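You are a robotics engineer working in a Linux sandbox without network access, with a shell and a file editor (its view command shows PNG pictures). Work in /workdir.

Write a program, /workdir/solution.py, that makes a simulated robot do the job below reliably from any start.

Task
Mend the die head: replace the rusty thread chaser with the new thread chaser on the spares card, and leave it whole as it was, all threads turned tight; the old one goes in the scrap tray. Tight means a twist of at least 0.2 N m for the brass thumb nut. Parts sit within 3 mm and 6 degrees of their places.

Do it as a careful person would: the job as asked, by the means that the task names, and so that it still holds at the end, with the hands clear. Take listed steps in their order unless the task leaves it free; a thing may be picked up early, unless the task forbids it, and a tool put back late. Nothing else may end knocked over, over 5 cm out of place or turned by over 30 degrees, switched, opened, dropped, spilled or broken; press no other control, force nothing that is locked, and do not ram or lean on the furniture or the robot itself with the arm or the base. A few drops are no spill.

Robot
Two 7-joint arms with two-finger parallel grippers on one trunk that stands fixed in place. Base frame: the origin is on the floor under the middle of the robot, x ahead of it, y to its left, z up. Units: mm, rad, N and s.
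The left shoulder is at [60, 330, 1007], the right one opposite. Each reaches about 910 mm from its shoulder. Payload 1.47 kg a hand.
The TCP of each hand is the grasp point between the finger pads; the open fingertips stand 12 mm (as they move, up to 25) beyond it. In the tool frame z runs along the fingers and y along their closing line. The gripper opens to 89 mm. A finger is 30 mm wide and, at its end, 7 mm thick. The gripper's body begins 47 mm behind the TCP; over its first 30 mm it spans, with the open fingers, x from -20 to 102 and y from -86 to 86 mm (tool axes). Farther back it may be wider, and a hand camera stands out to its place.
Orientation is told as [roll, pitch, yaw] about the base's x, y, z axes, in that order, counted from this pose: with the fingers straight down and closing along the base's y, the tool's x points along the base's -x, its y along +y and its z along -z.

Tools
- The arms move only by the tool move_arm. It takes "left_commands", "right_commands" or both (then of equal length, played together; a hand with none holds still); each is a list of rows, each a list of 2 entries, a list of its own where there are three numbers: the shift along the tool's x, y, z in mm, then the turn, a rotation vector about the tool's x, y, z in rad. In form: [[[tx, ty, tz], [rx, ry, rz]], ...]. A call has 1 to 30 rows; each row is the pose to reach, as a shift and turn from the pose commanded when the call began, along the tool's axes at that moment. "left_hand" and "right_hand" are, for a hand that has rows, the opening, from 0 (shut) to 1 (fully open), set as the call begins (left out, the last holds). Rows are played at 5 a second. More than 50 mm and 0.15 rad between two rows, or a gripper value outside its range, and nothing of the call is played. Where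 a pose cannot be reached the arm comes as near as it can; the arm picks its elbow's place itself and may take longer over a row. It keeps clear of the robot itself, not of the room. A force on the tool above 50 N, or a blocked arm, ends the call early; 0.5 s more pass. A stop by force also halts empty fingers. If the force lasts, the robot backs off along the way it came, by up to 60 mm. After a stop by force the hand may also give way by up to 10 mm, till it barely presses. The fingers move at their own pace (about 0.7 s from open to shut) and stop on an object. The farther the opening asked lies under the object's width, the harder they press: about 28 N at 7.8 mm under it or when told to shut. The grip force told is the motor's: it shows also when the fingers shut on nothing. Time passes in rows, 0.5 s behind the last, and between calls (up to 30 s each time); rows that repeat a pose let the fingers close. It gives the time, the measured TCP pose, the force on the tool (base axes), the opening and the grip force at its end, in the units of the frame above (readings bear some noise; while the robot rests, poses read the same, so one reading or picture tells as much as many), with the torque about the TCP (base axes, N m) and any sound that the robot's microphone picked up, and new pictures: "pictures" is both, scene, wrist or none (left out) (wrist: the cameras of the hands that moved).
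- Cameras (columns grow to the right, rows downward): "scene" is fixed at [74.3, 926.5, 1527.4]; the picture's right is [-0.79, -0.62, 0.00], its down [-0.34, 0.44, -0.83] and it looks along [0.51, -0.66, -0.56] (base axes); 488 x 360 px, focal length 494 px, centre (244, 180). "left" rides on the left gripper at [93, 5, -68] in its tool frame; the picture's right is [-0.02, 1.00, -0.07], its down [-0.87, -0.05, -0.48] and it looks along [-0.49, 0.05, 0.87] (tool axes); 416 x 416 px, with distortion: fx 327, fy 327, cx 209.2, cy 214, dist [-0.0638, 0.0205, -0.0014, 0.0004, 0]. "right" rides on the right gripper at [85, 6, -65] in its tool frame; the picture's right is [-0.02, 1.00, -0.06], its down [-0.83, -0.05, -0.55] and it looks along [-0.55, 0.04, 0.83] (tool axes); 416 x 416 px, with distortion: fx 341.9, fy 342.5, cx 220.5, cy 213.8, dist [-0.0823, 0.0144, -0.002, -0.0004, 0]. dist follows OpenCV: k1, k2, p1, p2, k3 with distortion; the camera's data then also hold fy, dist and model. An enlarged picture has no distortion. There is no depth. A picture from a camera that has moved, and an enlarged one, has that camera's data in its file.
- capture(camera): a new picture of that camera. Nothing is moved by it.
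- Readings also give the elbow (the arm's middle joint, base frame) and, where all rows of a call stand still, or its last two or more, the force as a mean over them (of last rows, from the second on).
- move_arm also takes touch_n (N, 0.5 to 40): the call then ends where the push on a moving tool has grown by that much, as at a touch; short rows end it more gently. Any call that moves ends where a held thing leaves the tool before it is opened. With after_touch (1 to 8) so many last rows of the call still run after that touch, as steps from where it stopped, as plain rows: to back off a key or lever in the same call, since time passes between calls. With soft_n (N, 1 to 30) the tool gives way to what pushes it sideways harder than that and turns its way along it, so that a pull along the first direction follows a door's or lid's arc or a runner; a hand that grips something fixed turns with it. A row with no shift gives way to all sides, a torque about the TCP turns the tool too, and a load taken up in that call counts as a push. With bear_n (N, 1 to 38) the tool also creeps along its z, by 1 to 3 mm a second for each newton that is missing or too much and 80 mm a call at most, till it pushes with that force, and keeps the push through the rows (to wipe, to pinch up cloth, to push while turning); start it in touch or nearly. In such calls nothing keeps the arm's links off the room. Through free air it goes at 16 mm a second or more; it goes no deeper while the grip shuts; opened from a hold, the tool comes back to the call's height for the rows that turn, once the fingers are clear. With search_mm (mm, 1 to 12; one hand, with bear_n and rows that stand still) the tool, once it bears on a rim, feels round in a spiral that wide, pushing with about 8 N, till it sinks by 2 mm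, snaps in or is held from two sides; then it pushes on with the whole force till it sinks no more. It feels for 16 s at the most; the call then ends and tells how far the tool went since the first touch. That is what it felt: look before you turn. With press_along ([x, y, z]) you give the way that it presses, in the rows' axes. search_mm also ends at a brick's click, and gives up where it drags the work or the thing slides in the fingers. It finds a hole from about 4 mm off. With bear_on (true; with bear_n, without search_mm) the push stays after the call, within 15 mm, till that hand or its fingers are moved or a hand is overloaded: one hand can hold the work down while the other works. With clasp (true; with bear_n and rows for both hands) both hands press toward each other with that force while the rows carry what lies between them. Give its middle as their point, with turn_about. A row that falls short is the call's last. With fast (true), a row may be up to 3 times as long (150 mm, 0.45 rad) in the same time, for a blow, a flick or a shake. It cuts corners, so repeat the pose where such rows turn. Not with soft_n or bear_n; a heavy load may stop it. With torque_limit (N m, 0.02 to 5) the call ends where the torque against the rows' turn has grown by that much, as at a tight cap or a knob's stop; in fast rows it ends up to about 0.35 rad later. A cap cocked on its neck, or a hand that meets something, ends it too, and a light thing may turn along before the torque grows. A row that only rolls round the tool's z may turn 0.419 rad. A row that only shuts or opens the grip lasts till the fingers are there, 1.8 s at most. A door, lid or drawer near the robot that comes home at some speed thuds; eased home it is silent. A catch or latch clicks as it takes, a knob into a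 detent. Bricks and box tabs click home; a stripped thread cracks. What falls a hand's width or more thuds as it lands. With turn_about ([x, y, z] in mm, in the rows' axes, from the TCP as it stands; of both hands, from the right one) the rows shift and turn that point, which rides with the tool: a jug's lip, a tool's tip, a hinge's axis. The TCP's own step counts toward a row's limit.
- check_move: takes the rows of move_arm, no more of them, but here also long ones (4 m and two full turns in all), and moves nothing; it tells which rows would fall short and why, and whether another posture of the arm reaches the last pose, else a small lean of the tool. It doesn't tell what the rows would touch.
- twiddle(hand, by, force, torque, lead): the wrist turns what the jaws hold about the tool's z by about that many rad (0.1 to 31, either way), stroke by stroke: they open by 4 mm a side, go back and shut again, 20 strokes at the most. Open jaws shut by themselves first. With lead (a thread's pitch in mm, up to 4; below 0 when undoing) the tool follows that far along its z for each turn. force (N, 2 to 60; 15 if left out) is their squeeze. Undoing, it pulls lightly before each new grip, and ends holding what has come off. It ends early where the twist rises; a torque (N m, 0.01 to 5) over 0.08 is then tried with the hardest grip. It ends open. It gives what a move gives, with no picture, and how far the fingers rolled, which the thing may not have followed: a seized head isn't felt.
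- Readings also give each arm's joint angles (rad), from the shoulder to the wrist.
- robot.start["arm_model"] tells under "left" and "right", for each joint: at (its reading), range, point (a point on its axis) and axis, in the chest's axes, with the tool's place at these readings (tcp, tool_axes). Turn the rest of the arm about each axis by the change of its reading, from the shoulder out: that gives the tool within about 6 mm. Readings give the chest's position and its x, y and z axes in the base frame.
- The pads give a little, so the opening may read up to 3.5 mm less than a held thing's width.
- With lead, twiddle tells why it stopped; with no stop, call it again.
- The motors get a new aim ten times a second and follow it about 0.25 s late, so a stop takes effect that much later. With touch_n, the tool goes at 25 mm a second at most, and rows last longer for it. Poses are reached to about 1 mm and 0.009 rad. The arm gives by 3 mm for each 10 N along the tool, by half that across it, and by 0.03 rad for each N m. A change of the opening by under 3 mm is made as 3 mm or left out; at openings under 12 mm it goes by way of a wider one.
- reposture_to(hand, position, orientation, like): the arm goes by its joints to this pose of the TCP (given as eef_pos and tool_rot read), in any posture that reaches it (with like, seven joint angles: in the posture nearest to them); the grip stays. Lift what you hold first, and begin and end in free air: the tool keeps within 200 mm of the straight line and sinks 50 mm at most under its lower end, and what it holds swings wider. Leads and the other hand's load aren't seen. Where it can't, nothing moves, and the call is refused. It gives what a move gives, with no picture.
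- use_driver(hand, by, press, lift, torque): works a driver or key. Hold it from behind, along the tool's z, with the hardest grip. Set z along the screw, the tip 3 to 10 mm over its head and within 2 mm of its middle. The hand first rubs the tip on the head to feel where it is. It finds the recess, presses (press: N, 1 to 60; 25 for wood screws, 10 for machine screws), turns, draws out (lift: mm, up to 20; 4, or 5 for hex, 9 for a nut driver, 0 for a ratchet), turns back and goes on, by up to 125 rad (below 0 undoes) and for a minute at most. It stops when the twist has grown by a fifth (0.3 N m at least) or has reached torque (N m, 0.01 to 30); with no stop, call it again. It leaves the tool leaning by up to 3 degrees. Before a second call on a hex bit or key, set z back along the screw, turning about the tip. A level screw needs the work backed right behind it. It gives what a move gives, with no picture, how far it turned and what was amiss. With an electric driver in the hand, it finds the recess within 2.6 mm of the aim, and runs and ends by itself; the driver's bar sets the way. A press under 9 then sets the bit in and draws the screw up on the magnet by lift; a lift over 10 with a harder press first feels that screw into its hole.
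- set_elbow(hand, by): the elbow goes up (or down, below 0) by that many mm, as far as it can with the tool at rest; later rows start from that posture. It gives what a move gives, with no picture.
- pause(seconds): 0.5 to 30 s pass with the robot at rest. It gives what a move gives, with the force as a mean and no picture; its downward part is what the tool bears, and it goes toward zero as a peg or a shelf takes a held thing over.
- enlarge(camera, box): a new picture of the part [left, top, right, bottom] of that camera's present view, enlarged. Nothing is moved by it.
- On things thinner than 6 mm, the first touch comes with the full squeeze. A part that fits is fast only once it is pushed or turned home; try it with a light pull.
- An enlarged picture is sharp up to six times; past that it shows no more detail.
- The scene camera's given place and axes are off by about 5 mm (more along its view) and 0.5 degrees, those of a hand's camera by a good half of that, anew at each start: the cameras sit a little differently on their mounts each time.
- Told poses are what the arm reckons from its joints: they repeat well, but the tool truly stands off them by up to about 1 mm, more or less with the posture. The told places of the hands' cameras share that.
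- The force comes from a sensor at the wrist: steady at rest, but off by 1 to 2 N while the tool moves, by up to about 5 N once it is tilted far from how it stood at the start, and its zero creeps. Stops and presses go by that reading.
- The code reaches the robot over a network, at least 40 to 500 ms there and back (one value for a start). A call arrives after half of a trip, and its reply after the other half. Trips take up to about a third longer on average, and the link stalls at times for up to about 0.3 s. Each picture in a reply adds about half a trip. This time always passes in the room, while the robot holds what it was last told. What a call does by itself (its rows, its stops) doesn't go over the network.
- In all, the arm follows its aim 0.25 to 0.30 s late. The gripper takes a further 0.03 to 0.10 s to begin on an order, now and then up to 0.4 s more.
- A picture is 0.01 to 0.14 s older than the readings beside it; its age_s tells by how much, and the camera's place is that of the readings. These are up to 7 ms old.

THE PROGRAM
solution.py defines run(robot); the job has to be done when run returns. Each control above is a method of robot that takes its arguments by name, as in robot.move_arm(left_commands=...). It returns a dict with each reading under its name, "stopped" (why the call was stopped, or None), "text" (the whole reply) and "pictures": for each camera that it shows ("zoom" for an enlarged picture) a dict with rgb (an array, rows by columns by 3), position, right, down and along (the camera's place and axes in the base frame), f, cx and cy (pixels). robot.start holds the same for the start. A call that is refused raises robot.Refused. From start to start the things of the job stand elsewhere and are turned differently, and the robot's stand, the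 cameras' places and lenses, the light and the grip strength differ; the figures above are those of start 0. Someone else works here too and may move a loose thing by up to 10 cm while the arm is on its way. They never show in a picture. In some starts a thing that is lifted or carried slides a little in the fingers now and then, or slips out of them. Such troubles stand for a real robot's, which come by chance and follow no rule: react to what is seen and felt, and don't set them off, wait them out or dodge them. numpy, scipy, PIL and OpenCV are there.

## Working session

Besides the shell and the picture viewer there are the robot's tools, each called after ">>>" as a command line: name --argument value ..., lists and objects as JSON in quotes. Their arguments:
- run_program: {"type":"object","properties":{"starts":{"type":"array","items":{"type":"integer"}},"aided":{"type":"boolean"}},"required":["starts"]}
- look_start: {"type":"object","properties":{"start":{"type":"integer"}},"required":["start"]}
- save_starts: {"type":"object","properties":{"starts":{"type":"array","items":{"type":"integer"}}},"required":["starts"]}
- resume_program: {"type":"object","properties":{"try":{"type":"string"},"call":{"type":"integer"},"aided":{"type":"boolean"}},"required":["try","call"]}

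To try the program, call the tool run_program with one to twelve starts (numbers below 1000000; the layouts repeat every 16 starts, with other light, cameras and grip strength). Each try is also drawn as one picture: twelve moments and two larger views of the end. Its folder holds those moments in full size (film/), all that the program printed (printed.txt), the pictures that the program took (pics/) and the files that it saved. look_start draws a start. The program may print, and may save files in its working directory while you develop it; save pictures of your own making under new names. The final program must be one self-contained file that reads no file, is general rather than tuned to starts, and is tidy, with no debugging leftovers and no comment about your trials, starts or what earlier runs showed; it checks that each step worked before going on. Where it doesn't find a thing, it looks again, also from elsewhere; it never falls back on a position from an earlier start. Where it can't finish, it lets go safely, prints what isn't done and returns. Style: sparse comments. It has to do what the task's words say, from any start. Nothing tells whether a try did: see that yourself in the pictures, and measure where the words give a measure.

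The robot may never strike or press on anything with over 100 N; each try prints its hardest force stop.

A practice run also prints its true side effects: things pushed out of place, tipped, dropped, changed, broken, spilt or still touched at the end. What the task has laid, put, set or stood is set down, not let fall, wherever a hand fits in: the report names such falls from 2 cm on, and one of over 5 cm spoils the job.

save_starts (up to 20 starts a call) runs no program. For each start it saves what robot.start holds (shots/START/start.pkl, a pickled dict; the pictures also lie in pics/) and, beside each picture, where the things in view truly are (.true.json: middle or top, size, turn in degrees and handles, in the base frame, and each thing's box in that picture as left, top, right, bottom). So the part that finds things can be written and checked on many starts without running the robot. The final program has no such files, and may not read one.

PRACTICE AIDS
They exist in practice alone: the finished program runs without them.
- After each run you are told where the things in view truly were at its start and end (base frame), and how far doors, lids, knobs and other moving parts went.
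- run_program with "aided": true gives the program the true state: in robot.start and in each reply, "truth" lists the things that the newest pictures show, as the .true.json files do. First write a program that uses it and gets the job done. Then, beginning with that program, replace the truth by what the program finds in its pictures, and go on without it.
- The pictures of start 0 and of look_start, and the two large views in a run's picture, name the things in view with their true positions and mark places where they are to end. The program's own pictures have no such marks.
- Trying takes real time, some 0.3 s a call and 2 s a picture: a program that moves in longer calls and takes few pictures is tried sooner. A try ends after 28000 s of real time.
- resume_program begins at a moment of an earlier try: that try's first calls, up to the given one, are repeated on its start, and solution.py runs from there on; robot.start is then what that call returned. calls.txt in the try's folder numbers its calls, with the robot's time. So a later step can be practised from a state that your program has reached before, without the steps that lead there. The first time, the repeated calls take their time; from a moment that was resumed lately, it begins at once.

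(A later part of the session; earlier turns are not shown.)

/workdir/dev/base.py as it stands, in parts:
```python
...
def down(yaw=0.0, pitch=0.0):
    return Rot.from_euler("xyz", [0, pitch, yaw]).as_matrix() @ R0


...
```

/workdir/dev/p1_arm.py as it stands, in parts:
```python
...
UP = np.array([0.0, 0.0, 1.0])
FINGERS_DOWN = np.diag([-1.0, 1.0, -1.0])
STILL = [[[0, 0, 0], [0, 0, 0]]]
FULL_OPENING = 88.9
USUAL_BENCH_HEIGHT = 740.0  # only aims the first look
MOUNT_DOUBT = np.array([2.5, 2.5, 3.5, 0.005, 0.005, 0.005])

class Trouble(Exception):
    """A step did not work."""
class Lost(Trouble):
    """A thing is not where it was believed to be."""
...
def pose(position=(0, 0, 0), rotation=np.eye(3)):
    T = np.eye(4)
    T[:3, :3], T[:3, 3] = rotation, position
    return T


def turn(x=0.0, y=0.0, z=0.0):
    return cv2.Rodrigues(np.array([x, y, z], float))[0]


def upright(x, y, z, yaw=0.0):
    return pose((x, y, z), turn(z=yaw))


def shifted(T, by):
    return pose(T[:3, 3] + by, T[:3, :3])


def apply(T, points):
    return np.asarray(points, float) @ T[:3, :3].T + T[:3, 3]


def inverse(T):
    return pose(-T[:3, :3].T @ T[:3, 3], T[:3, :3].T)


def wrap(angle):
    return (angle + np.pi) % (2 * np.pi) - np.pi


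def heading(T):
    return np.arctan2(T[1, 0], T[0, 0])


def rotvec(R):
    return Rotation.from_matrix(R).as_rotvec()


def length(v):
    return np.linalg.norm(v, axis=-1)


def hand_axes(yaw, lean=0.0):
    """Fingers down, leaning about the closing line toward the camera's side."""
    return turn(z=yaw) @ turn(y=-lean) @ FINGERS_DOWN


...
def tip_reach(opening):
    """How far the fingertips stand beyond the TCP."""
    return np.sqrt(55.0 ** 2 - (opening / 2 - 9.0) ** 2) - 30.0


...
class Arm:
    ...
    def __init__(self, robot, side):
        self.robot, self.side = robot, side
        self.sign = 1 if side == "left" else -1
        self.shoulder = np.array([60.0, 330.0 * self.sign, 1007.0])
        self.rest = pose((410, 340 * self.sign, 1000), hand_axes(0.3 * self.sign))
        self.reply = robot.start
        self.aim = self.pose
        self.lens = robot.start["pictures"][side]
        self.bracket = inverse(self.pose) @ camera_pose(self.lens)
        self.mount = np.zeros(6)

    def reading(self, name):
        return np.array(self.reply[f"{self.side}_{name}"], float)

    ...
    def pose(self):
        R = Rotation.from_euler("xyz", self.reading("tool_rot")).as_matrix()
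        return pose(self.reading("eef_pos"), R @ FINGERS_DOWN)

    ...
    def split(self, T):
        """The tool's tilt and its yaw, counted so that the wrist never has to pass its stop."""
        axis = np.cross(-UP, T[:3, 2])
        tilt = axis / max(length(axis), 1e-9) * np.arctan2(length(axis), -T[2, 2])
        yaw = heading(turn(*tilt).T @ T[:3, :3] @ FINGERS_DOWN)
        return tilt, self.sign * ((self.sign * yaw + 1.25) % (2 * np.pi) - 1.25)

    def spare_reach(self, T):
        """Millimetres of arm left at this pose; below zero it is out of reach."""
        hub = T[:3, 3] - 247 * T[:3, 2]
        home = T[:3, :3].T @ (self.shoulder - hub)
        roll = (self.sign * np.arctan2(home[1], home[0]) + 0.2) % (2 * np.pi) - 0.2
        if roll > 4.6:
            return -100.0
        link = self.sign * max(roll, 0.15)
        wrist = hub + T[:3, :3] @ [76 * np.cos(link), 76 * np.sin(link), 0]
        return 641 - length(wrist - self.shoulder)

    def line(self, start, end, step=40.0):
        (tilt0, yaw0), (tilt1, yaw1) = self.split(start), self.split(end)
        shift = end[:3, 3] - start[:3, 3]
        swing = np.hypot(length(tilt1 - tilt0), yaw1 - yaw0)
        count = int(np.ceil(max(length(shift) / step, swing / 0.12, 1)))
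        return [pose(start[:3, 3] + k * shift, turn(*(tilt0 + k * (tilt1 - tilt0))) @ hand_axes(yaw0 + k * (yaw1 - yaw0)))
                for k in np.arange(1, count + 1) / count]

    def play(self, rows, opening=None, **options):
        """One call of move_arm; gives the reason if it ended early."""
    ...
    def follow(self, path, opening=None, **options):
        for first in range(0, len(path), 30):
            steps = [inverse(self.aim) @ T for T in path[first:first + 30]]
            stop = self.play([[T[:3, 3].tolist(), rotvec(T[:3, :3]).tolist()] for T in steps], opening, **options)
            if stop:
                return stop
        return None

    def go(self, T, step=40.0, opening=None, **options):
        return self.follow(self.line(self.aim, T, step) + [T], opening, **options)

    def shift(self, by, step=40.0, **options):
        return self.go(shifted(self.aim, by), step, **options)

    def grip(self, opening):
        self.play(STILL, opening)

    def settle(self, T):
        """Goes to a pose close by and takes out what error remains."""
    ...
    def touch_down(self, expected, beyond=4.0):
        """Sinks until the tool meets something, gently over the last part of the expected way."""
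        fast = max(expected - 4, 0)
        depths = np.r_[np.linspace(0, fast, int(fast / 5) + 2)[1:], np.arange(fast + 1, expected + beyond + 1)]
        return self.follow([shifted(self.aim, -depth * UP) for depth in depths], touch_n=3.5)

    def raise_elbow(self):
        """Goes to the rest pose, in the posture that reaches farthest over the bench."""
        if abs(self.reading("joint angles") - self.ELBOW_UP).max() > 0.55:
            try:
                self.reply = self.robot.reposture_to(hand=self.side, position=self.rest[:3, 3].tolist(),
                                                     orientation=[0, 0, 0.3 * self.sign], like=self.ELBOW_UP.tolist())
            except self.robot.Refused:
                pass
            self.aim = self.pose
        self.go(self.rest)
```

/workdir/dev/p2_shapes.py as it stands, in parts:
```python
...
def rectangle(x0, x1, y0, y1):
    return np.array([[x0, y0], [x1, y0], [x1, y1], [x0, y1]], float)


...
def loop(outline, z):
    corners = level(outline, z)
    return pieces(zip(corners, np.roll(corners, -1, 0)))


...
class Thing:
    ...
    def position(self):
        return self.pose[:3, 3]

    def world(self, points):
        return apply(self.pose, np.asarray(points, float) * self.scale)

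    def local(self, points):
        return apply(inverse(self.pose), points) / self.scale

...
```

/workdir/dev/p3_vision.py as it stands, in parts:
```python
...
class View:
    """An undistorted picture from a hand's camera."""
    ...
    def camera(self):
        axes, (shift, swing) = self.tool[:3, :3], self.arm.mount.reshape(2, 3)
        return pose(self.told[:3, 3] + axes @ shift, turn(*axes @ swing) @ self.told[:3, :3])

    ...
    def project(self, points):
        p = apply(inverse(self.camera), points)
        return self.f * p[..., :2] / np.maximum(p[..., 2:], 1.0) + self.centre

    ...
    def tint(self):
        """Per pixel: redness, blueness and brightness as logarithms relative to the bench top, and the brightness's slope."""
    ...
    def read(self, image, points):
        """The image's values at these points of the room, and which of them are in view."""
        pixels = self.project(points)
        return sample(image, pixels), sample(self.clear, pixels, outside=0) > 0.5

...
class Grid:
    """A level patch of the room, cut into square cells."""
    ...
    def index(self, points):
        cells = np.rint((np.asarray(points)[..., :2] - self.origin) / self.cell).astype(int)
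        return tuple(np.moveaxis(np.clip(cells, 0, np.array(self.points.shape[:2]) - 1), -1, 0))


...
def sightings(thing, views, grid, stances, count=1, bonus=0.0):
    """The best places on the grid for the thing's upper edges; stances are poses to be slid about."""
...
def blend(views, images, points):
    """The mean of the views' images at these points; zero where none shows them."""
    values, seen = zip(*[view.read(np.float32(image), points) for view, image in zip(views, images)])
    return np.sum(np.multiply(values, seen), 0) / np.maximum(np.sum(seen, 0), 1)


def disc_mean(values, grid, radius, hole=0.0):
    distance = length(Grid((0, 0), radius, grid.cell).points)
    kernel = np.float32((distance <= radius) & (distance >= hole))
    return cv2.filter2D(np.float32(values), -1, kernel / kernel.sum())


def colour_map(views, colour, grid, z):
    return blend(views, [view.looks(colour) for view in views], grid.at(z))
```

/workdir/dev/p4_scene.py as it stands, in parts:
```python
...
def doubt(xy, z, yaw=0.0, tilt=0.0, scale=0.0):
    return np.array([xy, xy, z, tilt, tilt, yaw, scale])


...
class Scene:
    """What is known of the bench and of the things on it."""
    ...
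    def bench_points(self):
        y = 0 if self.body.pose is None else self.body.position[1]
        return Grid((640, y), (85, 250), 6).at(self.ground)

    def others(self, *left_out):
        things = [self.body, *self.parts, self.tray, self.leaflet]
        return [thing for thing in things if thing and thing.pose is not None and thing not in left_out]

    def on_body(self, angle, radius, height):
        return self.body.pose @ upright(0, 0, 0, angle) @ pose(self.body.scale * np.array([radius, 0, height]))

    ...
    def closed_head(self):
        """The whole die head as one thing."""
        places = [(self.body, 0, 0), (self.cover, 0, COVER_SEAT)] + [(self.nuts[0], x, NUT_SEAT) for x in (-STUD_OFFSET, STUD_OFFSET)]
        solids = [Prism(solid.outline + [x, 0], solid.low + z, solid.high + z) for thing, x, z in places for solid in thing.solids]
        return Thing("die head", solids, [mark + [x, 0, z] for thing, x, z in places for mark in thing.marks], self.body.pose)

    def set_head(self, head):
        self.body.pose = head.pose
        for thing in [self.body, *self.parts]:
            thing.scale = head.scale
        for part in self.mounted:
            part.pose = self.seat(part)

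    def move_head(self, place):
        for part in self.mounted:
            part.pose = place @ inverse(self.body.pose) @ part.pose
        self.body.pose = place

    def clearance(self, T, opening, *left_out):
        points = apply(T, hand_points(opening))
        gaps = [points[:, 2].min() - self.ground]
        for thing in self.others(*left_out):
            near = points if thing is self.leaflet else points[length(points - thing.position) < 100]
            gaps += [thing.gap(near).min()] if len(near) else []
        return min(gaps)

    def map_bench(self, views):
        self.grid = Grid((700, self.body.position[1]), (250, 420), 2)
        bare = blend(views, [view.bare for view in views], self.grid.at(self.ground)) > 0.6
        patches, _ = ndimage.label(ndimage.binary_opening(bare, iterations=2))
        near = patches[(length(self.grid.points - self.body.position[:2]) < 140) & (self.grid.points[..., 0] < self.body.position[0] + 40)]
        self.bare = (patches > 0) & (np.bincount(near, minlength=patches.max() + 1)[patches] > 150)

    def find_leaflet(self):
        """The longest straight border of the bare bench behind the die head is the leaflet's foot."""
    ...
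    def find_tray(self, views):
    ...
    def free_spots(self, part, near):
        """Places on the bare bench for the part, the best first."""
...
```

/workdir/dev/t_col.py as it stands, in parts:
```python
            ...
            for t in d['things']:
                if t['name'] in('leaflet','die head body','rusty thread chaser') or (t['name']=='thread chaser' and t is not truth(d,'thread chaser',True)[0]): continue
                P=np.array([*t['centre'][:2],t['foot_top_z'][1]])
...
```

View /workdir/pics/m.png

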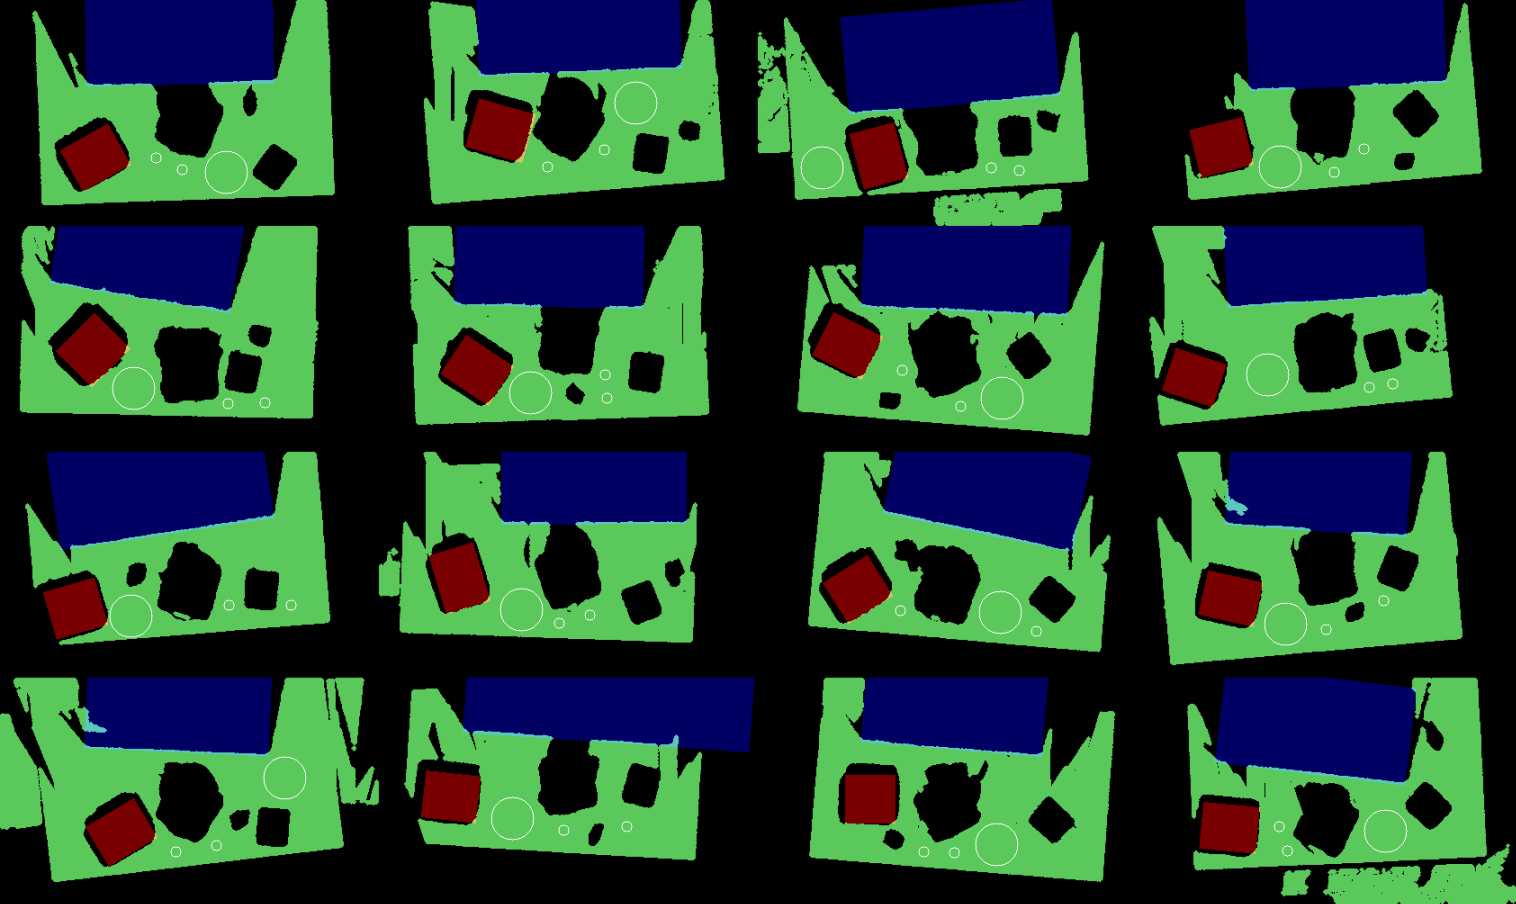

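```bash
cd /workdir && python3 - <<'E'
s=open('dev/p4_scene.py').read()
s=s.replace("""        near = patches[(length(self.grid.points - self.body.position[:2]) < 140) & (self.grid.points[..., 0] < self.body.position[0] + 40)]
""","""        near = patches[np.all(abs(self.grid.points - self.body.position[:2]) < [55, 150], -1)]
""")
open('dev/p4_scene.py','w').write(s)
E
cat > dev/p5_hands.py <<'E'


# ---------------------------------------------------------------- moving and looking

class Mover:
    """Brings one arm at a time over the bench, and finds things with its camera."""

    def __init__(self, robot):
        self.robot, self.scene = robot, Scene()
        self.arms = [Arm(robot, "left"), Arm(robot, "right")]
        self.arm = self.arms[0]
        self.held = None

    def above(self, T):
        return shifted(T, UP * max(self.scene.ground + TRAVEL_HEIGHT - T[2, 3], 0))

    def strain(self, arm, T, opening, *touched):
        """How awkward it is to work at this pose; infinite if it cannot be done."""
        spare = min(arm.spare_reach(T), arm.spare_reach(self.above(T)))
        if spare < 0:
            return np.inf
        gap = self.scene.clearance(T, opening, self.held, *touched)
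        if gap < 0.5:
            return np.inf
        tilt, yaw = arm.split(T)
        return 4 * length(tilt) + 0.25 * abs(arm.sign * yaw - 0.4) + 1.5 * np.exp(-spare / 40) + np.exp(-gap / 4) + 0.3 * (arm is not self.arm)

    def move(self, path, opening=None, **options):
        stop = self.arm.follow(path, opening, **options)
        if stop:
            raise Trouble(f"the {self.arm.side} arm was stopped on its way: {stop}")
        if length(self.arm.pose[:3, 3] - path[-1][:3, 3]) > 6:
            raise Trouble(f"the {self.arm.side} arm fell short")

    def travel(self, arm, T, opening=None):
        """Up, then across to T, by a detour toward the robot if the straight way is not free."""
        if arm is not self.arm:
            self.retire()
            self.arm = arm
        start = self.above(arm.aim)
        rise = arm.line(arm.aim, start, 20) + [start] if start[2, 3] > arm.aim[2, 3] + 1 else []
        for back in (0, 50, 100, 160):
            corners = [start, *(shifted(P, [-back, 0, 0.3 * back]) for P in (start, T) if back), T]
            path = [P for a, b in zip(corners, corners[1:]) for P in arm.line(a, b, 30 if self.held else 45)]
            if all(self.scene.clearance(P, FULL_OPENING, self.held) > 0 and arm.spare_reach(P, rolled=False) > -3 for P in path[:-1]):
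                break
        self.move(rise + path + [T], None if rise else opening)
        if rise and opening is not None and abs(arm.opening - opening) > 2:
            arm.grip(opening)

    def retire(self):
        if length(self.arm.aim[:3, 3] - self.arm.rest[:3, 3]) > 10:
            self.travel(self.arm, self.arm.rest)
            self.arm.raise_elbow()

    def look(self, at=None, half=0.0):
        """A picture of the whole view, or of what lies within `half` mm of a point."""
        arm, lens = self.arm, self.arm.lens
        size = np.array(lens["rgb"].shape[1::-1])
        box = np.r_[0, 0, size]
        if at is not None:
            p = apply(inverse(arm.pose @ arm.bracket), at)
            reach = min(lens["f"] * half / p[2], size.min() / 2)
            centre = np.clip(lens["f"] * p[:2] / p[2] + [lens["cx"], lens["cy"]], reach, size - reach)
            box = np.r_[centre - reach, centre + reach]
        picture = self.robot.enlarge(camera=arm.side, box=[int(round(value)) for value in box])["pictures"]["zoom"]
        return View(picture, arm, self.scene.bench_points())

    def face(self, at, back, swing=0.4, arms=None, opening=None):
        """Aims a camera at a point that lies `back` mm beyond the TCP, with the wrist swung outward by about `swing`."""
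        options = []
        for arm, extra, lean in product([self.arm] if self.held else arms or self.arms, (0, 0.4, -0.4, -0.8), np.arange(0, 0.8, 0.1)):
            bearing = np.arctan2(*(at - arm.shoulder)[1::-1])
            axes = turn(lean * np.sin(bearing), -lean * np.cos(bearing)) @ hand_axes(bearing + arm.sign * (swing + extra))
            T = pose(at - axes @ [88 - 0.5 * (back + 67), 0, back], axes)
            options.append((self.strain(arm, T, FULL_OPENING) + abs(extra), arm, T))
        strain, arm, T = min(options, key=lambda option: option[0])
        if not np.isfinite(strain):
            raise Trouble("no camera can be brought there")
        self.travel(arm, T, opening)

    def sweep(self, places, openings=(80, 14, 50)):
        """Pictures from high over the bench's front edge, at these values of y."""
        views = []
        for arm in sorted(self.arms, key=lambda arm: arm is not self.arm):
            for y, opening in zip(sorted(places, key=lambda y: -arm.sign * y)[:len(places) // 2], openings):
                self.travel(arm, pose((570 if arm.sign * y > -20 else 520, y, 995), hand_axes(0.0)), opening)
                views.append(self.look())
        return views

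    def calibrate(self, views):
        for arm, reach in product(self.arms, (8, 2)):
            fit([view for view in views if view.arm is arm], {}, reach=reach, calibrate=True)

    def find_head(self):
        scene, grid = self.scene, Grid((680, 0), (200, 380), 2)
        for places in ((-170, -50, 50, 170), (-330, -220, -110, 110, 220, 330)):
            views = self.sweep(places)
            self.calibrate(views)
            blue = disc_mean(colour_map(views, "blue", grid, scene.ground + 55), grid, 44)
            stances = [upright(0, 0, scene.ground + COVER_SEAT + rise) for rise in np.arange(-36, 37, 3)]
            heads = []
            for place in sightings(scene.cover, views, grid, stances, 3, 0.4 * blue):
                head = scene.closed_head()
                stances = [upright(0, 0, place[2, 3] - COVER_SEAT, yaw) for yaw in np.arange(0, np.pi, 0.07)]
                head.pose, = sightings(head, views, Grid(place[:2, 3], 95, 2), stances)
                for reach in (6, 3):
                    fit(views, {head: doubt(8, 12, 0.1, scale=0.04)}, reach=reach)
                heads.append((support(head, views), head))
            proof, head = max(heads, key=lambda item: item[0])
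            if proof > 0.45:
                scene.set_head(head)
                return
        raise Trouble("the die head was not found")

    def survey(self):
        """Maps the bench round the die head."""
        views = self.sweep(np.clip(self.scene.body.position[1], -140, 140) + np.array([-270, -160, -55, 55, 160, 270]))
        self.scene.map_bench(views)
        self.scene.find_leaflet()
        self.scene.find_tray(views)
        return views

    def measure_head(self):
        """Close pictures from three sides give the head's scale, the bench's height and the nuts' heights."""
        scene, views = self.scene, []
        for swing, opening in ((0.0, 80), (1.1, 55), (2.2, 30)):
            self.face(scene.body.world([0, 0, 50]), 90, swing, views and [self.arm], opening)
            views.append(self.look())
        head = scene.closed_head()
        for reach in (5, 1.5):
            fit(views, {head: doubt(4, 5, 0.05, scale=0.03)}, reach=reach, calibrate=True)
        if support(head, views) < 0.45:
            raise Trouble("the die head does not look as expected")
        scene.set_head(head)
        fit(views, {scene.cover: doubt(1, 0.2), **dict.fromkeys(scene.nuts, doubt(0.5, 2))}, [scene.body], reach=2)

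    def track_head(self, views, pocket=None):
        scene = self.scene
        body = scene.body.at(scene.body.pose)
        if pocket is not None:
            rim = apply(pocket, body.scale * loop(rectangle(-15.05, 15.05, -6.2, 6.2), BODY_TOP - POCKET_FLOOR))
            body.marks = body.marks + [body.local(rim)] * 3
        screens = scene.others(scene.body, scene.leaflet)
        for reach in (4, 1.2):
            fit(views, {body: doubt(3, 0.7, 0.05)}, screens, reach)
        if support(body, views, screens) < 0.35:
            raise Lost("the die head is not where it was")
        scene.move_head(body.pose)

    def recognise(self, part, views):
        """Finds the part in close pictures, near where it is believed to stand."""
        scene, believed = self.scene, part.pose
        screens = scene.others(part, scene.tray, scene.leaflet)
        loose = part not in scene.mounted
        guesses = [believed]
        if loose:
            guesses += sightings(part, views, Grid(part.position, part.radius + 35, 0.8), self.stances(part, 0.06), 2)
            if part.symmetry == 1:
                guesses += [guess @ upright(-5 * part.scale, 0, 0, np.pi) for guess in guesses]
        twins = [part.at(guess) for guess in guesses]
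        for twin in twins:
            fit(views, {twin: doubt(3, 0.7, 0.08 * np.isfinite(part.symmetry))}, screens, reach=2.5)
        proofs = [support(twin, views, screens) for twin in twins]
        if max(proofs) < 0.55:
            return False
        part.pose = twins[np.argmax(proofs) if max(proofs) > proofs[0] + 0.02 else 0].pose
        if part.symmetry == 2 and abs(wrap(heading(part.pose) - heading(believed))) > np.pi / 2:
            part.pose = part.pose @ upright(0, 0, 0, np.pi)
        return True

    def stances(self, part, step):
        """The ways in which the part may stand on the bench or on the card."""
        yaws = np.arange(0, np.pi, step) if np.isfinite(part.symmetry) else [0]
        return [upright(0, 0, self.scene.ground + rise, yaw) for rise in (0, 6) for yaw in yaws]

    def search(self, part, views=None):
        """Looks all over the bench for a loose part, then closely at the likeliest places."""
        scene = self.scene
        for swings in ((0.2, 1.4), (0.8, 2.0)):
            views = views or self.survey()
            grid = Grid((690, scene.body.position[1]), (200, 390), 1.2)
            if part.colour == "steel":
                bare = scene.bare[scene.grid.index(grid.points)]
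                bonus = 0.4 * (disc_mean(bare, grid, 48, 34) - disc_mean(bare, grid, 10))
            else:
                bonus = 0.4 * disc_mean(colour_map(views, part.colour, grid, scene.ground + part.height), grid, part.width / 2)
            taken = np.any([thing.gap(scene.grid.at(scene.ground + 3)) < 4 for thing in scene.others(part, *scene.mounted)], 0)
            bonus -= taken[scene.grid.index(grid.points)]
            for place in sightings(part, views, grid, self.stances(part, 0.13), 4, bonus):
                part.pose, close = place, []
                for swing in swings:
                    self.face(part.middle, 125, swing, close and [self.arm], 70)
                    close.append(self.look(part.middle, part.radius + 25))
                if self.recognise(part, close):
                    return
            views = None
        part.pose = None
        raise Trouble(f"the {part.name} was not found")


# ---------------------------------------------------------------- handling

class Handler(Mover):
    """Picks parts up and sets them down."""

    def __init__(self, robot):
        super().__init__(robot)
        self.in_hand = None

    @staticmethod
    def grasp(part, yaw, lean):
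        """The tool's pose in the part's frame."""
        axes = hand_axes(yaw, lean)
        corner = np.array([11 * np.sign(lean), 0, tip_reach(part.width * part.scale) - 4])
        ahead = corner[0] * max(1 - abs(lean) / 0.7, 0)
        return pose(turn(z=yaw) @ [-ahead, 0, part.nip * part.scale + 4] - axes @ corner, axes)

    def grasps(self, part):
        """The ways to grip the part where it stands, as (strain, arm, grasp), the easiest first."""
        options = []
        for arm, yaw, lean in product(self.arms, np.arange(0, 6.28, np.pi if part.symmetry == 1 else np.pi / 6), LEANS):
            grasp = self.grasp(part, yaw, lean)
            options.append((self.strain(arm, part.pose @ grasp, part.opening, *self.scene.twins(part)), arm, grasp))
        return sorted((option for option in options if np.isfinite(option[0])), key=lambda option: option[0])

    def plan(self, part, goals, *touched):
        """The arm and grasp that take the part to one of the goals with the least strain, or None."""
        least, best = np.inf, None
        for strain, arm, grasp in self.grasps(part):
            if strain + 0.5 > least:
                break
            strain += min((self.strain(arm, goal @ grasp, part.opening, *self.scene.twins(part), *touched) for goal in goals), default=np.inf)
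            if strain < least:
                least, best = strain, (arm, grasp)
        return best

    def reach_for(self, part, arm, grasp):
        """Brings the open fingers round the part, looking twice on the way down."""
        self.travel(arm, self.above(part.pose @ grasp), part.opening + 12)
        views = [self.look(part.middle, part.radius + 30)]
        if not self.recognise(part, views):
            raise Lost(f"the {part.name} is not where it was")
        if self.scene.clearance(part.pose @ grasp, part.opening, part) < -1 or arm.spare_reach(part.pose @ grasp) < -4:
            raise Trouble(f"the {part.name} needs another grasp")
        gap = (part.height - part.nip) * part.scale + 8
        over, near = self.above(part.pose @ grasp), shifted(part.pose @ grasp, gap * UP)
        self.move(arm.line(arm.aim, over) + arm.line(over, near, 15) + [near], part.opening)
        views.append(self.look(part.middle, part.radius + 15))
        if not self.recognise(part, views) or support(part, views[1:], self.scene.others(self.scene.tray)) < 0.45:
            raise Lost(f"the {part.name} has been moved")
        stop = arm.settle(shifted(part.pose @ grasp, gap * UP)) or arm.settle(part.pose @ grasp)
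        if stop:
            raise Trouble(f"the fingers met something beside the {part.name}")
        return views

    def shut_on(self, part):
        self.arm.grip(0)
        if abs(self.arm.opening - part.width * part.scale) > 3.5:
            self.arm.grip(part.opening)
            raise Lost(f"the fingers missed the {part.name}")

    def take(self, part):
        """Notes how the gripped part sits in the hand."""
        view = self.look(part.middle, part.radius + 12)
        fit([view], {part: doubt(1.5, 0.1, 0.04 * np.isfinite(part.symmetry))}, self.scene.others(part, self.scene.tray), reach=2)
        self.held, self.in_hand = part, inverse(view.tool) @ part.pose
        self.in_hand[1, 3] -= apply(inverse(view.tool), part.world([0, 0, part.nip + 4]))[1]
        if part in self.scene.mounted:
            self.scene.mounted.remove(part)

    def pick(self, part, arm, grasp):
        self.reach_for(part, arm, grasp)
        self.shut_on(part)
        self.take(part)
        self.move(arm.line(arm.aim, shifted(arm.aim, 18 * UP), 4), touch_n=25)

    def check_hold(self, view=None):
        """Makes sure that the part is still in the hand and, with a picture, that it has not slid."""
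        part = self.held
        part.pose = (view.tool if view else self.arm.pose) @ self.in_hand
        if self.arm.opening < part.width * part.scale - 4:
            raise Lost(f"the {part.name} slipped out of the fingers")
        if view:
            twin = part.at(part.pose)
            fit([view], {twin: doubt(2, 2, 0.02, 0.05)}, reach=3.5)
            corners = np.concatenate([solid.corners for solid in part.solids])
            slide = length(view.project(twin.world(corners)) - view.project(part.world(corners))).mean() * length(part.middle - view.eye) / view.f
            if slide > 0.8 or support(twin, [view]) < 0.4:
                self.in_hand = inverse(view.tool) @ twin.pose
                raise Trouble(f"the {part.name} slid in the fingers")

    def carry(self, goals, *touched):
        """Takes the held part to above the easiest of the goals; gives the tool's pose at that goal."""
        tools = [goal @ inverse(self.in_hand) for goal in goals]
        strains = [self.strain(self.arm, shifted(T, 2 * UP), self.held.opening - 2, *touched) + 0.2 * length(rotvec((inverse(self.arm.aim) @ T)[:3, :3]))
                   for T in tools]
        if len(goals) > 1 and not np.isfinite(min(strains)):
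            return None
        T = tools[np.argmin(strains)]
        self.travel(self.arm, self.above(T))
        self.check_hold()
        return T

    def let_go(self):
        part, arm = self.held, self.arm
        part.pose = arm.pose @ self.in_hand
        part.pose = upright(*part.position, heading(part.pose))
        arm.grip(part.opening)
        self.held = None
        self.move(arm.line(arm.aim, shifted(arm.aim, 16 * UP), 5), touch_n=15)

    def set_down(self, T, tolerance=3.0):
        """Lowers the held part to T and lets go if it comes to rest at that height."""
        arm, near = self.arm, shifted(T, 32 * UP)
        self.move(arm.line(arm.aim, near, 20))
        touched = arm.touch_down(32)
        self.check_hold()
        if not touched or abs(arm.pose[2, 3] - T[2, 3]) > tolerance:
            return False
        self.let_go()
        return True

    def parking(self, part, spot):
        yaws = heading(self.scene.seat(part)) + np.array([0, 0.3, -0.3]) if part is self.scene.cover else np.arange(0, 6.28, np.pi / 6)
        return [upright(*spot, self.scene.ground, yaw) for yaw in yaws]

    def park(self, suits=None):
        """Stands the held part on a free spot of the bench."""
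        scene, part = self.scene, self.held
        near = np.array([600, 0]) if suits else scene.body.position
        for tries, spot in enumerate(scene.free_spots(part, near)):
            goals = [goal for goal in self.parking(part, spot) if not suits or suits(goal)]
            T = self.carry(goals * 2) if goals else None
            if T is not None and self.set_down(T, 3 + 2 * tries):
                return
        raise Trouble(f"there is no place to put the {part.name} down")

    def offer(self, part, rim):
        """Lines the held part up over its seat, its foot just above the height `rim`; gives the way down to the seat."""
        scene, arm = self.scene, self.arm
        self.carry([scene.seat(part)])
        views, depth = [], rim * part.scale - (scene.seat(part)[2, 3] - scene.ground)
        for gap in (14, 2):
            views.append(self.look())
            self.check_hold(views[-1] if gap == 2 else None)
            self.track_head(views, scene.seat(part) if part in scene.chasers else None)
            T = shifted(scene.seat(part) @ inverse(self.in_hand), (depth + gap) * UP)
            self.move(arm.line(arm.aim, T, 12) + [T])
        if arm.settle(T):
            raise Trouble(f"the {part.name} met something above its seat")
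        return depth + 2
E
cat > dev/p6_job.py <<'E'


# ---------------------------------------------------------------- the job

class Repair(Handler):

    def attempt(self, step, part):
        """Runs a step until it works; after a mishap the part is put down or found again."""
        for left in range(5, -1, -1):
            try:
                if self.held:
                    self.park()
                if part.pose is None:
                    self.search(part)
                return step(part)
            except Trouble as trouble:
                if not left:
                    raise
                print(f"trying again: {trouble}")
                self.recover(part, trouble)

    def recover(self, part, trouble):
        arm = self.arm
        arm.play(STILL * 3)
        if self.held and arm.opening < 4:
            self.held = part.pose = None
        elif not self.held and isinstance(trouble, Lost) and part not in self.scene.mounted:
            part.pose = None
        if not self.held:
            arm.grip(max(part.opening, arm.opening))
        arm.aim = arm.pose
        arm.go(self.above(arm.aim), 15)
        if not self.held:
            self.retire()

    def plan_strokes(self, nut):
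        """The arm, its lean and the widest range of yaw through which it can turn the nut on its stud."""
        seat, best = upright(*self.scene.seat(nut)[:3, 3]), (-np.inf,)
        for arm, lean in product([self.arm] if self.held else self.arms, (0, 0.1, 0.2, 0.3)):
            yaws = arm.sign * np.arange(-1.0, 3.2, 0.1)
            strains = np.array([self.strain(arm, seat @ self.grasp(nut, yaw, lean), nut.opening, nut) for yaw in yaws])
            runs, count = ndimage.label(np.isfinite(strains))
            for run in range(1, count + 1):
                chosen = np.flatnonzero(runs == run)[:29]
                merit = 2 * np.log(len(chosen)) - strains[chosen].mean()
                if len(chosen) > 6 and merit > best[0]:
                    best = merit, arm, lean, *sorted(yaws[chosen[[0, -1]]])
        if len(best) == 1:
            raise Trouble("neither hand can turn the thumb nut")
        return best[1:]

    def rolls(self, nut, by, lead=0.0, step=0.4):
        """The tool's path for a turn about the nut's axis that rises by `lead` mm a turn."""
        start, axis = self.arm.aim, nut.position
        upright_tool = length(start[:2, 2]) < 0.03
        angles = np.linspace(0, by, int(np.ceil(abs(by) / min(step, 0.4 if upright_tool else 0.14))) + 1)
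        if upright_tool:
            path = [start @ pose(rotation=turn(z=-angle)) for angle in angles]
        else:
            path = [upright(*axis, angle) @ shifted(start, -axis) for angle in angles]
        return [shifted(T, UP * lead * angle / (2 * np.pi)) for T, angle in zip(path, angles)]

    def is_free(self, nut):
        """Pulls lightly at the gripped nut, and goes back."""
        arm, start = self.arm, self.arm.aim
        height = arm.pose[2, 3]
        arm.shift(3 * UP, 1.5)
        free = arm.pose[2, 3] - height > 2.0
        arm.go(start, 1.5)
        return free

    def regrip(self, nut, yaw, lean):
        """Lets go of the nut and comes round to this yaw; the side force that ends shows where the nut's axis is."""
        arm = self.arm
        force = arm.reading("force")
        arm.grip(nut.opening)
        force = (force - arm.reading("force")) * [1, 1, 0]
        nut.pose = shifted(nut.pose, np.clip(0.06 * force, -0.6, 0.6))
        T = nut.pose @ self.grasp(nut, yaw, lean)
        self.move(self.rolls(nut, yaw - arm.split(arm.aim)[1]) + [T, T], touch_n=None)
        self.shut_on(nut)

    def unscrew(self, nut):
        arm, lean, first, last = self.plan_strokes(nut)
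        nut.pose = upright(*nut.position)
        self.reach_for(nut, arm, self.grasp(nut, first, lean))
        self.shut_on(nut)
        for _ in range(int(12 * 2 * np.pi / (last - first))):
            self.move(self.rolls(nut, last - first, PITCH))
            nut.pose = shifted(nut.pose, UP * PITCH * (last - first) / (2 * np.pi))
            if self.scene.body.local(nut.position)[2] > STUD_TOP - 3.5 and self.is_free(nut):
                start = arm.aim
                if not arm.shift(8 * UP, 2, touch_n=8):
                    nut.pose = shifted(nut.pose, 8 * UP)
                    return self.take(nut)
                arm.go(start, 2)
            self.regrip(nut, first, lean)
        raise Trouble("the thumb nut does not come off")

    def remove_nut(self, nut):
        if nut in self.scene.mounted:
            self.unscrew(nut)
            self.park()

    def fetch(self, part, goals, *touched):
        """Picks the part up so that it can go to a goal, standing it down in between if no single grasp will do."""
        plan = self.plan(part, goals, *touched)
        if not plan:
            grasps = self.grasps(part)
            if not grasps:
                raise Trouble(f"neither hand can grip the {part.name}")
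            self.pick(part, *grasps[0][1:])
            self.park(lambda place: self.plan(part.at(place), goals, *touched))
            plan = self.plan(part, goals, *touched)
        if not plan:
            raise Trouble(f"no grasp takes the {part.name} to its place")
        self.pick(part, *plan)

    def remove_cover(self, cover):
        if cover in self.scene.mounted:
            spots = islice(self.scene.free_spots(cover, self.scene.body.position), 2)
            self.fetch(cover, [goal for spot in spots for goal in self.parking(cover, spot)])
            self.park()

    def find_rusty(self, body):
        scene, views = self.scene, []
        for swing in (0.2, 1.4):
            self.face(body.world([0, 0, 45]), 90, swing, views and [self.arm], 70)
            views.append(self.look())
        self.track_head(views)
        fit(views, dict.fromkeys(scene.chasers, doubt(0.5, 0.2, 0.02)), [body], reach=1.5)
        warmth = []
        for chaser in scene.chasers:
            top = chaser.world(Grid((0, 0), (10, 3), 1).at(CHASER_HEIGHT))
            warmth.append(np.median(blend(views, [view.tint[..., 0] - view.tint[..., 1] for view in views], top)))
        if max(warmth) < sorted(warmth)[-2] + 0.2:
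            raise Trouble("none of the thread chasers looks rusty")
        rusty = scene.chasers[np.argmax(warmth)]
        rusty.name, rusty.colour = "rusty thread chaser", "rust"
        return rusty

    def scrap(self, rusty):
        scene = self.scene

        def goals():
            return [upright(*scene.tray.position[:2], scene.ground + 4, yaw) for yaw in np.arange(0, 6.28, np.pi / 6)]

        if not scene.tray:
            self.survey()
        if not scene.tray:
            raise Trouble("the scrap tray was not found")
        self.fetch(rusty, goals(), scene.tray)
        self.face(scene.tray.position, 190)
        if not scene.find_tray([self.look()]):
            scene.tray = None
            raise Trouble("the scrap tray is not where it was")
        T = self.carry(goals(), scene.tray)
        if T is None or not self.set_down(T, 8):
            raise Trouble("the rusty thread chaser did not reach the tray's floor")

    def insert(self, part, rim):
        """Lowers the held part into or onto its seat."""
        arm = self.arm
        for _ in range(3):
            depth = self.offer(part, rim)
            bottom = arm.aim[2, 3] - depth
            arm.follow([shifted(arm.aim, -way * UP) for way in np.arange(1, depth + 4)], touch_n=4)
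            if arm.pose[2, 3] > bottom + 2:
                arm.play(STILL * 5, bear_n=8, search_mm=2.5)
            self.check_hold()
            if arm.pose[2, 3] < bottom + 2:
                self.let_go()
                self.scene.mounted.append(part)
                part.pose = self.scene.seat(part)
                return
        raise Trouble(f"the {part.name} does not go home")

    def fit_spare(self, spare):
        if spare not in self.scene.mounted:
            self.fetch(spare, [self.scene.seat(spare)])
            self.insert(spare, BODY_TOP)

    def fit_cover(self, cover):
        if cover not in self.scene.mounted:
            self.fetch(cover, [self.scene.seat(cover)])
            self.insert(cover, STUD_TOP)

    def fit_nut(self, nut):
        scene = self.scene
        self.remove_nut(nut)
        arm, lean, last, first = self.plan_strokes(nut)
        nut.pose = upright(*nut.position)
        grasps = [self.grasp(nut, yaw, lean) for yaw in np.arange(0, 6.28, np.pi / 6)]
        self.pick(nut, arm, min(grasps, key=lambda grasp: self.strain(arm, nut.pose @ grasp, nut.opening, nut)))
        self.in_hand = self.in_hand @ upright(0, 0, 0, heading(scene.seat(nut) @ inverse(self.in_hand) @ pose(rotation=FINGERS_DOWN)) - first)
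        self.offer(nut, STUD_TOP)
        if not arm.touch_down(3):
            raise Trouble("the thumb nut missed its stud")
        self.check_hold()
        nut.pose = upright(*scene.seat(nut)[:2, 3], nut.position[2])
        arm.shift(-1.5 * UP)
        self.held = None
        scene.mounted.append(nut)
        self.run_down(nut, lean, first, last)
        self.tighten(nut, lean, first, last)

    def run_down(self, nut, lean, first, last):
        arm, lowest, caught = self.arm, self.scene.seat(nut)[2, 3], False
        for stroke in range(int(11 * 2 * np.pi / (first - last))):
            lead = PITCH * (nut.position[2] > lowest + 0.3)
            if arm.follow(self.rolls(nut, last - first, lead), torque_limit=0.15):
                return
            nut.pose = shifted(nut.pose, UP * lead * (last - first) / (2 * np.pi))
            caught = caught or not self.is_free(nut)
            if not caught and stroke * (first - last) > 12:
                break
            self.regrip(nut, first, lean)
        raise Trouble("the thumb nut does not run down its thread")

    def tighten(self, nut, lean, first, last):
        """Turns the seated nut on in small steps until the twist is well over what is asked."""
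        arm, twist = self.arm, 0.0
        for _ in range(3):
            self.regrip(nut, first, lean)
            zero, twists = arm.reading("moment")[2], []
            for _ in range(min(int((first - last) / 0.08), 16)):
                self.move(self.rolls(nut, -0.08, step=0.04))
                twists.append(arm.reading("moment")[2] - zero)
                if twists[-1] > 1.6 * TIGHT:
                    break
            twist = max(twists)
            if twist > 1.2 * TIGHT:
                break
        arm.grip(nut.opening)
        self.move(arm.line(arm.aim, shifted(arm.aim, 16 * UP), 5), touch_n=15)
        if twist < 1.2 * TIGHT:
            raise Trouble("the thumb nut does not come tight")

    def mend(self):
        scene = self.scene
        for arm in self.arms:
            arm.raise_elbow()
        self.find_head()
        views = self.survey()
        self.calibrate(views)
        self.measure_head()
        self.search(scene.spare, views)
        for nut in scene.nuts:
            self.attempt(self.remove_nut, nut)
        self.attempt(self.remove_cover, scene.cover)
        rusty = self.attempt(self.find_rusty, scene.body)
        self.attempt(self.scrap, rusty)
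        scene.chasers[scene.chasers.index(rusty)] = scene.spare
        self.attempt(self.fit_spare, scene.spare)
        self.attempt(self.fit_cover, scene.cover)
        for nut in scene.nuts:
            self.attempt(self.fit_nut, nut)


def run(robot):
    repair = Repair(robot)
    try:
        repair.mend()
        print("done")
    except (Trouble, robot.Refused) as trouble:
        print(f"not done: {trouble}")
    repair.retire()
E
python3 - <<'E'
s=open('/workdir/dev/p1_arm.py').read()
s=s.replace("MOUNT_DOUBT =","TRAVEL_HEIGHT = 132.0\nLEANS = (0, 0.12, -0.12, 0.25, -0.25, 0.4, -0.4, -0.6)\nTIGHT = 0.2\nMOUNT_DOUBT =")
s=s.replace("def spare_reach(self, T):","def spare_reach(self, T, rolled=True):").replace("if roll > 4.6:","if roll > 4.6 and rolled:")
open('/workdir/dev/p1_arm.py','w').write(s)
s=open('/workdir/dev/p4_scene.py').read()
s=s.replace("    def on_body(",'''    def twins(self, part):
        return [other for other in self.parts if other.solids is part.solids]

    def on_body(''')
open('/workdir/dev/p4_scene.py','w').write(s)
s=open('/workdir/dev/p6_job.py').read()
s=s.replace(", touch_n=None","")
open('/workdir/dev/p6_job.py','w').write(s)
E
cat > dev/debug.py <<'E'


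# ================= development logging =================
import pickle as _pk, time as _t, traceback as _tb
_log = open("log.txt", "w"); _depth = [0]; _views = []; _job = [None]
np.set_printoptions(precision=2, suppress=True, linewidth=220)
def _say(*a): print("  " * _depth[0], *a, file=_log, flush=True)
def _s(x):
    if isinstance(x, Thing): return x.name + ("" if x.pose is None else f"@{_s(x.pose)}")
    if isinstance(x, Arm): return x.side
    if isinstance(x, View): return f"v{x.n}"
    if isinstance(x, np.ndarray) and x.shape == (4, 4):
        return f"[{x[0,3]:.1f} {x[1,3]:.1f} {x[2,3]:.1f} y{np.degrees(heading(x if x[2,2]>0 else -x)):.1f} t{np.degrees(np.arccos(min(abs(x[2,2]),1))):.1f}]"
    if isinstance(x, (list, tuple)): return "(" + ",".join(_s(i) for i in x[:5]) + ")" if len(x) < 7 else f"({len(x)})"
    if isinstance(x, dict): return _s(list(x))
    if isinstance(x, (float, np.floating)): return f"{x:.2f}"
    return str(x)[:60]
def _wrap(cls, name):
    f = getattr(cls, name)
    def g(self, *a, **k):
        _say(">", name, *map(_s, a)); _depth[0] += 1; t0 = _t.process_time()
        try: r = f(self, *a, **k)
        except Exception as e:
            _say("!!", name, repr(e)[:200]); raise
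        finally: _depth[0] -= 1
        if r is not None or _t.process_time() - t0 > 2: _say("<", name, _s(r), f"cpu {_t.process_time()-t0:.1f}")
        return r
    setattr(cls, name, g)
for _c in (Mover, Handler, Repair):
    for _n, _f in list(vars(_c).items()):
        if type(_f).__name__ == "function" and _n not in "__init__ above strain move look stances grasps parking rolls travel check_hold shut_on regrip".split(): _wrap(_c, _n)
_play = Arm.play
def _p(self, rows, opening=None, **o):
    r = _play(self, rows, opening, **o)
    _say(f"{self.reply['time_s']:.0f}", self.side[0], len(rows), _s(self.pose), "e", (self.pose - self.aim)[:3, 3].round(1), "F", self.reading("force"), "M", self.reading("moment")[2], "w", self.opening, o or "", (r or "")[:150], "SHORT" * ("out of reach" in self.reply["text"]),
         *[f"{k}={str(v)[:80]}" for k, v in self.reply.items() if "sound" in k or "hear" in k])
    if "out of reach" in self.reply["text"] or "search_mm" in o: _say([l for l in self.reply["text"].split("\n") if not l.startswith(("left_", "right_", "chest", "time"))], self.reading("joint angles"))
    return r
Arm.play = _p
_look = Mover.look
def _l(self, *a, **k):
    v = _look(self, *a, **k); v.n = len(_views); _job[0] = self
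    sc = self.scene
    _views.append(dict(rgb=cv2.imencode(".png", v.rgb.astype(np.uint8))[1], told=v.told, f=v.f, centre=v.centre, side=v.arm.side, bracket=v.arm.bracket, mount=v.arm.mount, w=v.arm.opening, bench=v.bench[0, 0],
                       poses=[t.pose for t in [sc.body] + sc.parts], scale=sc.body.scale, held=sc.parts.index(self.held) if self.held else None, in_hand=getattr(self, "in_hand", None)))
    _say("look", v.n); return v
Mover.look = _l
_support = support
def support(thing, views, screens=()):
    r = _support(thing, views, screens); _say("support", _s(thing), f"s{thing.scale:.3f}", _s(views), f"{r:.2f}"); return r
_run = run
def run(robot):
    try: _run(robot)
    except Exception: print(_tb.format_exc()[-1500:])
    _pk.dump(_views, open("views.pkl", "wb"))
    j = _job[0]
    if j and j.scene.bare is not None: cv2.imwrite("bare.png", j.scene.bare[::-1, ::-1].astype(np.uint8) * 255)
    _say("cpu", _t.process_time())
E
cat > dev/build.sh <<'E'
#!/bin/bash
cd /workdir; cat dev/p[0-9]_*.py > solution.py; [ "$1" = final ] || cat dev/debug.py >> solution.py; python3 -m py_compile solution.py && wc -l solution.py
E
chmod +x dev/build.sh; dev/build.sh
```

```text
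1409 solution.py
```

>>> run_program --starts '[0]'

```text
start 0: the program ran to its end; ended at 798 s after 509 calls; force stops 0; side effects: none; picture: runs/018_start0/film.png
truly, at the start (base frame, mm): die head body middle [675.0, 87.0, 768.0], turned -113.0 degrees; thread chaser middle [651.0, 77.0, 774.0], turned -158.0 degrees; thread chaser middle [719.0, -46.0, 749.0], turned -174.0 degrees; die head cover middle [676.0, 87.0, 794.0], turned -112.0 degrees; brass thumb nut middle [691.0, 123.0, 805.0], turned 144.0 degrees; brass thumb nut middle [660.0, 51.0, 802.0], turned -113.0 degrees; scrap tray top [601.0, 297.0, 742.0], turned 119.0 degrees; scrap tray middle [601.0, 297.0, 750.0], turned 119.0 degrees; spares card middle [578.0, -103.0, 741.0], turned -126.0 degrees
truly, at the end (base frame, mm): die head body middle [675.0, 87.0, 768.0], turned -112.0 degrees; thread chaser middle [665.0, 111.0, 774.0], turned 113.0 degrees; die head cover middle [675.0, 87.0, 794.0], turned -113.0 degrees; brass thumb nut middle [690.0, 123.0, 802.0], turned -118.0 degrees; brass thumb nut middle [660.0, 51.0, 803.0], turned -35.0 degrees; rusty thread chaser middle [600.0, 295.0, 753.0], turned 30.0 degrees; scrap tray top [601.0, 297.0, 742.0], turned 119.0 degrees; scrap tray middle [601.0, 297.0, 750.0], turned 119.0 degrees; spares card middle [578.0, -103.0, 741.0], turned -126.0 degrees
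trying again: the new thread chaser slid in the fingers
done
```

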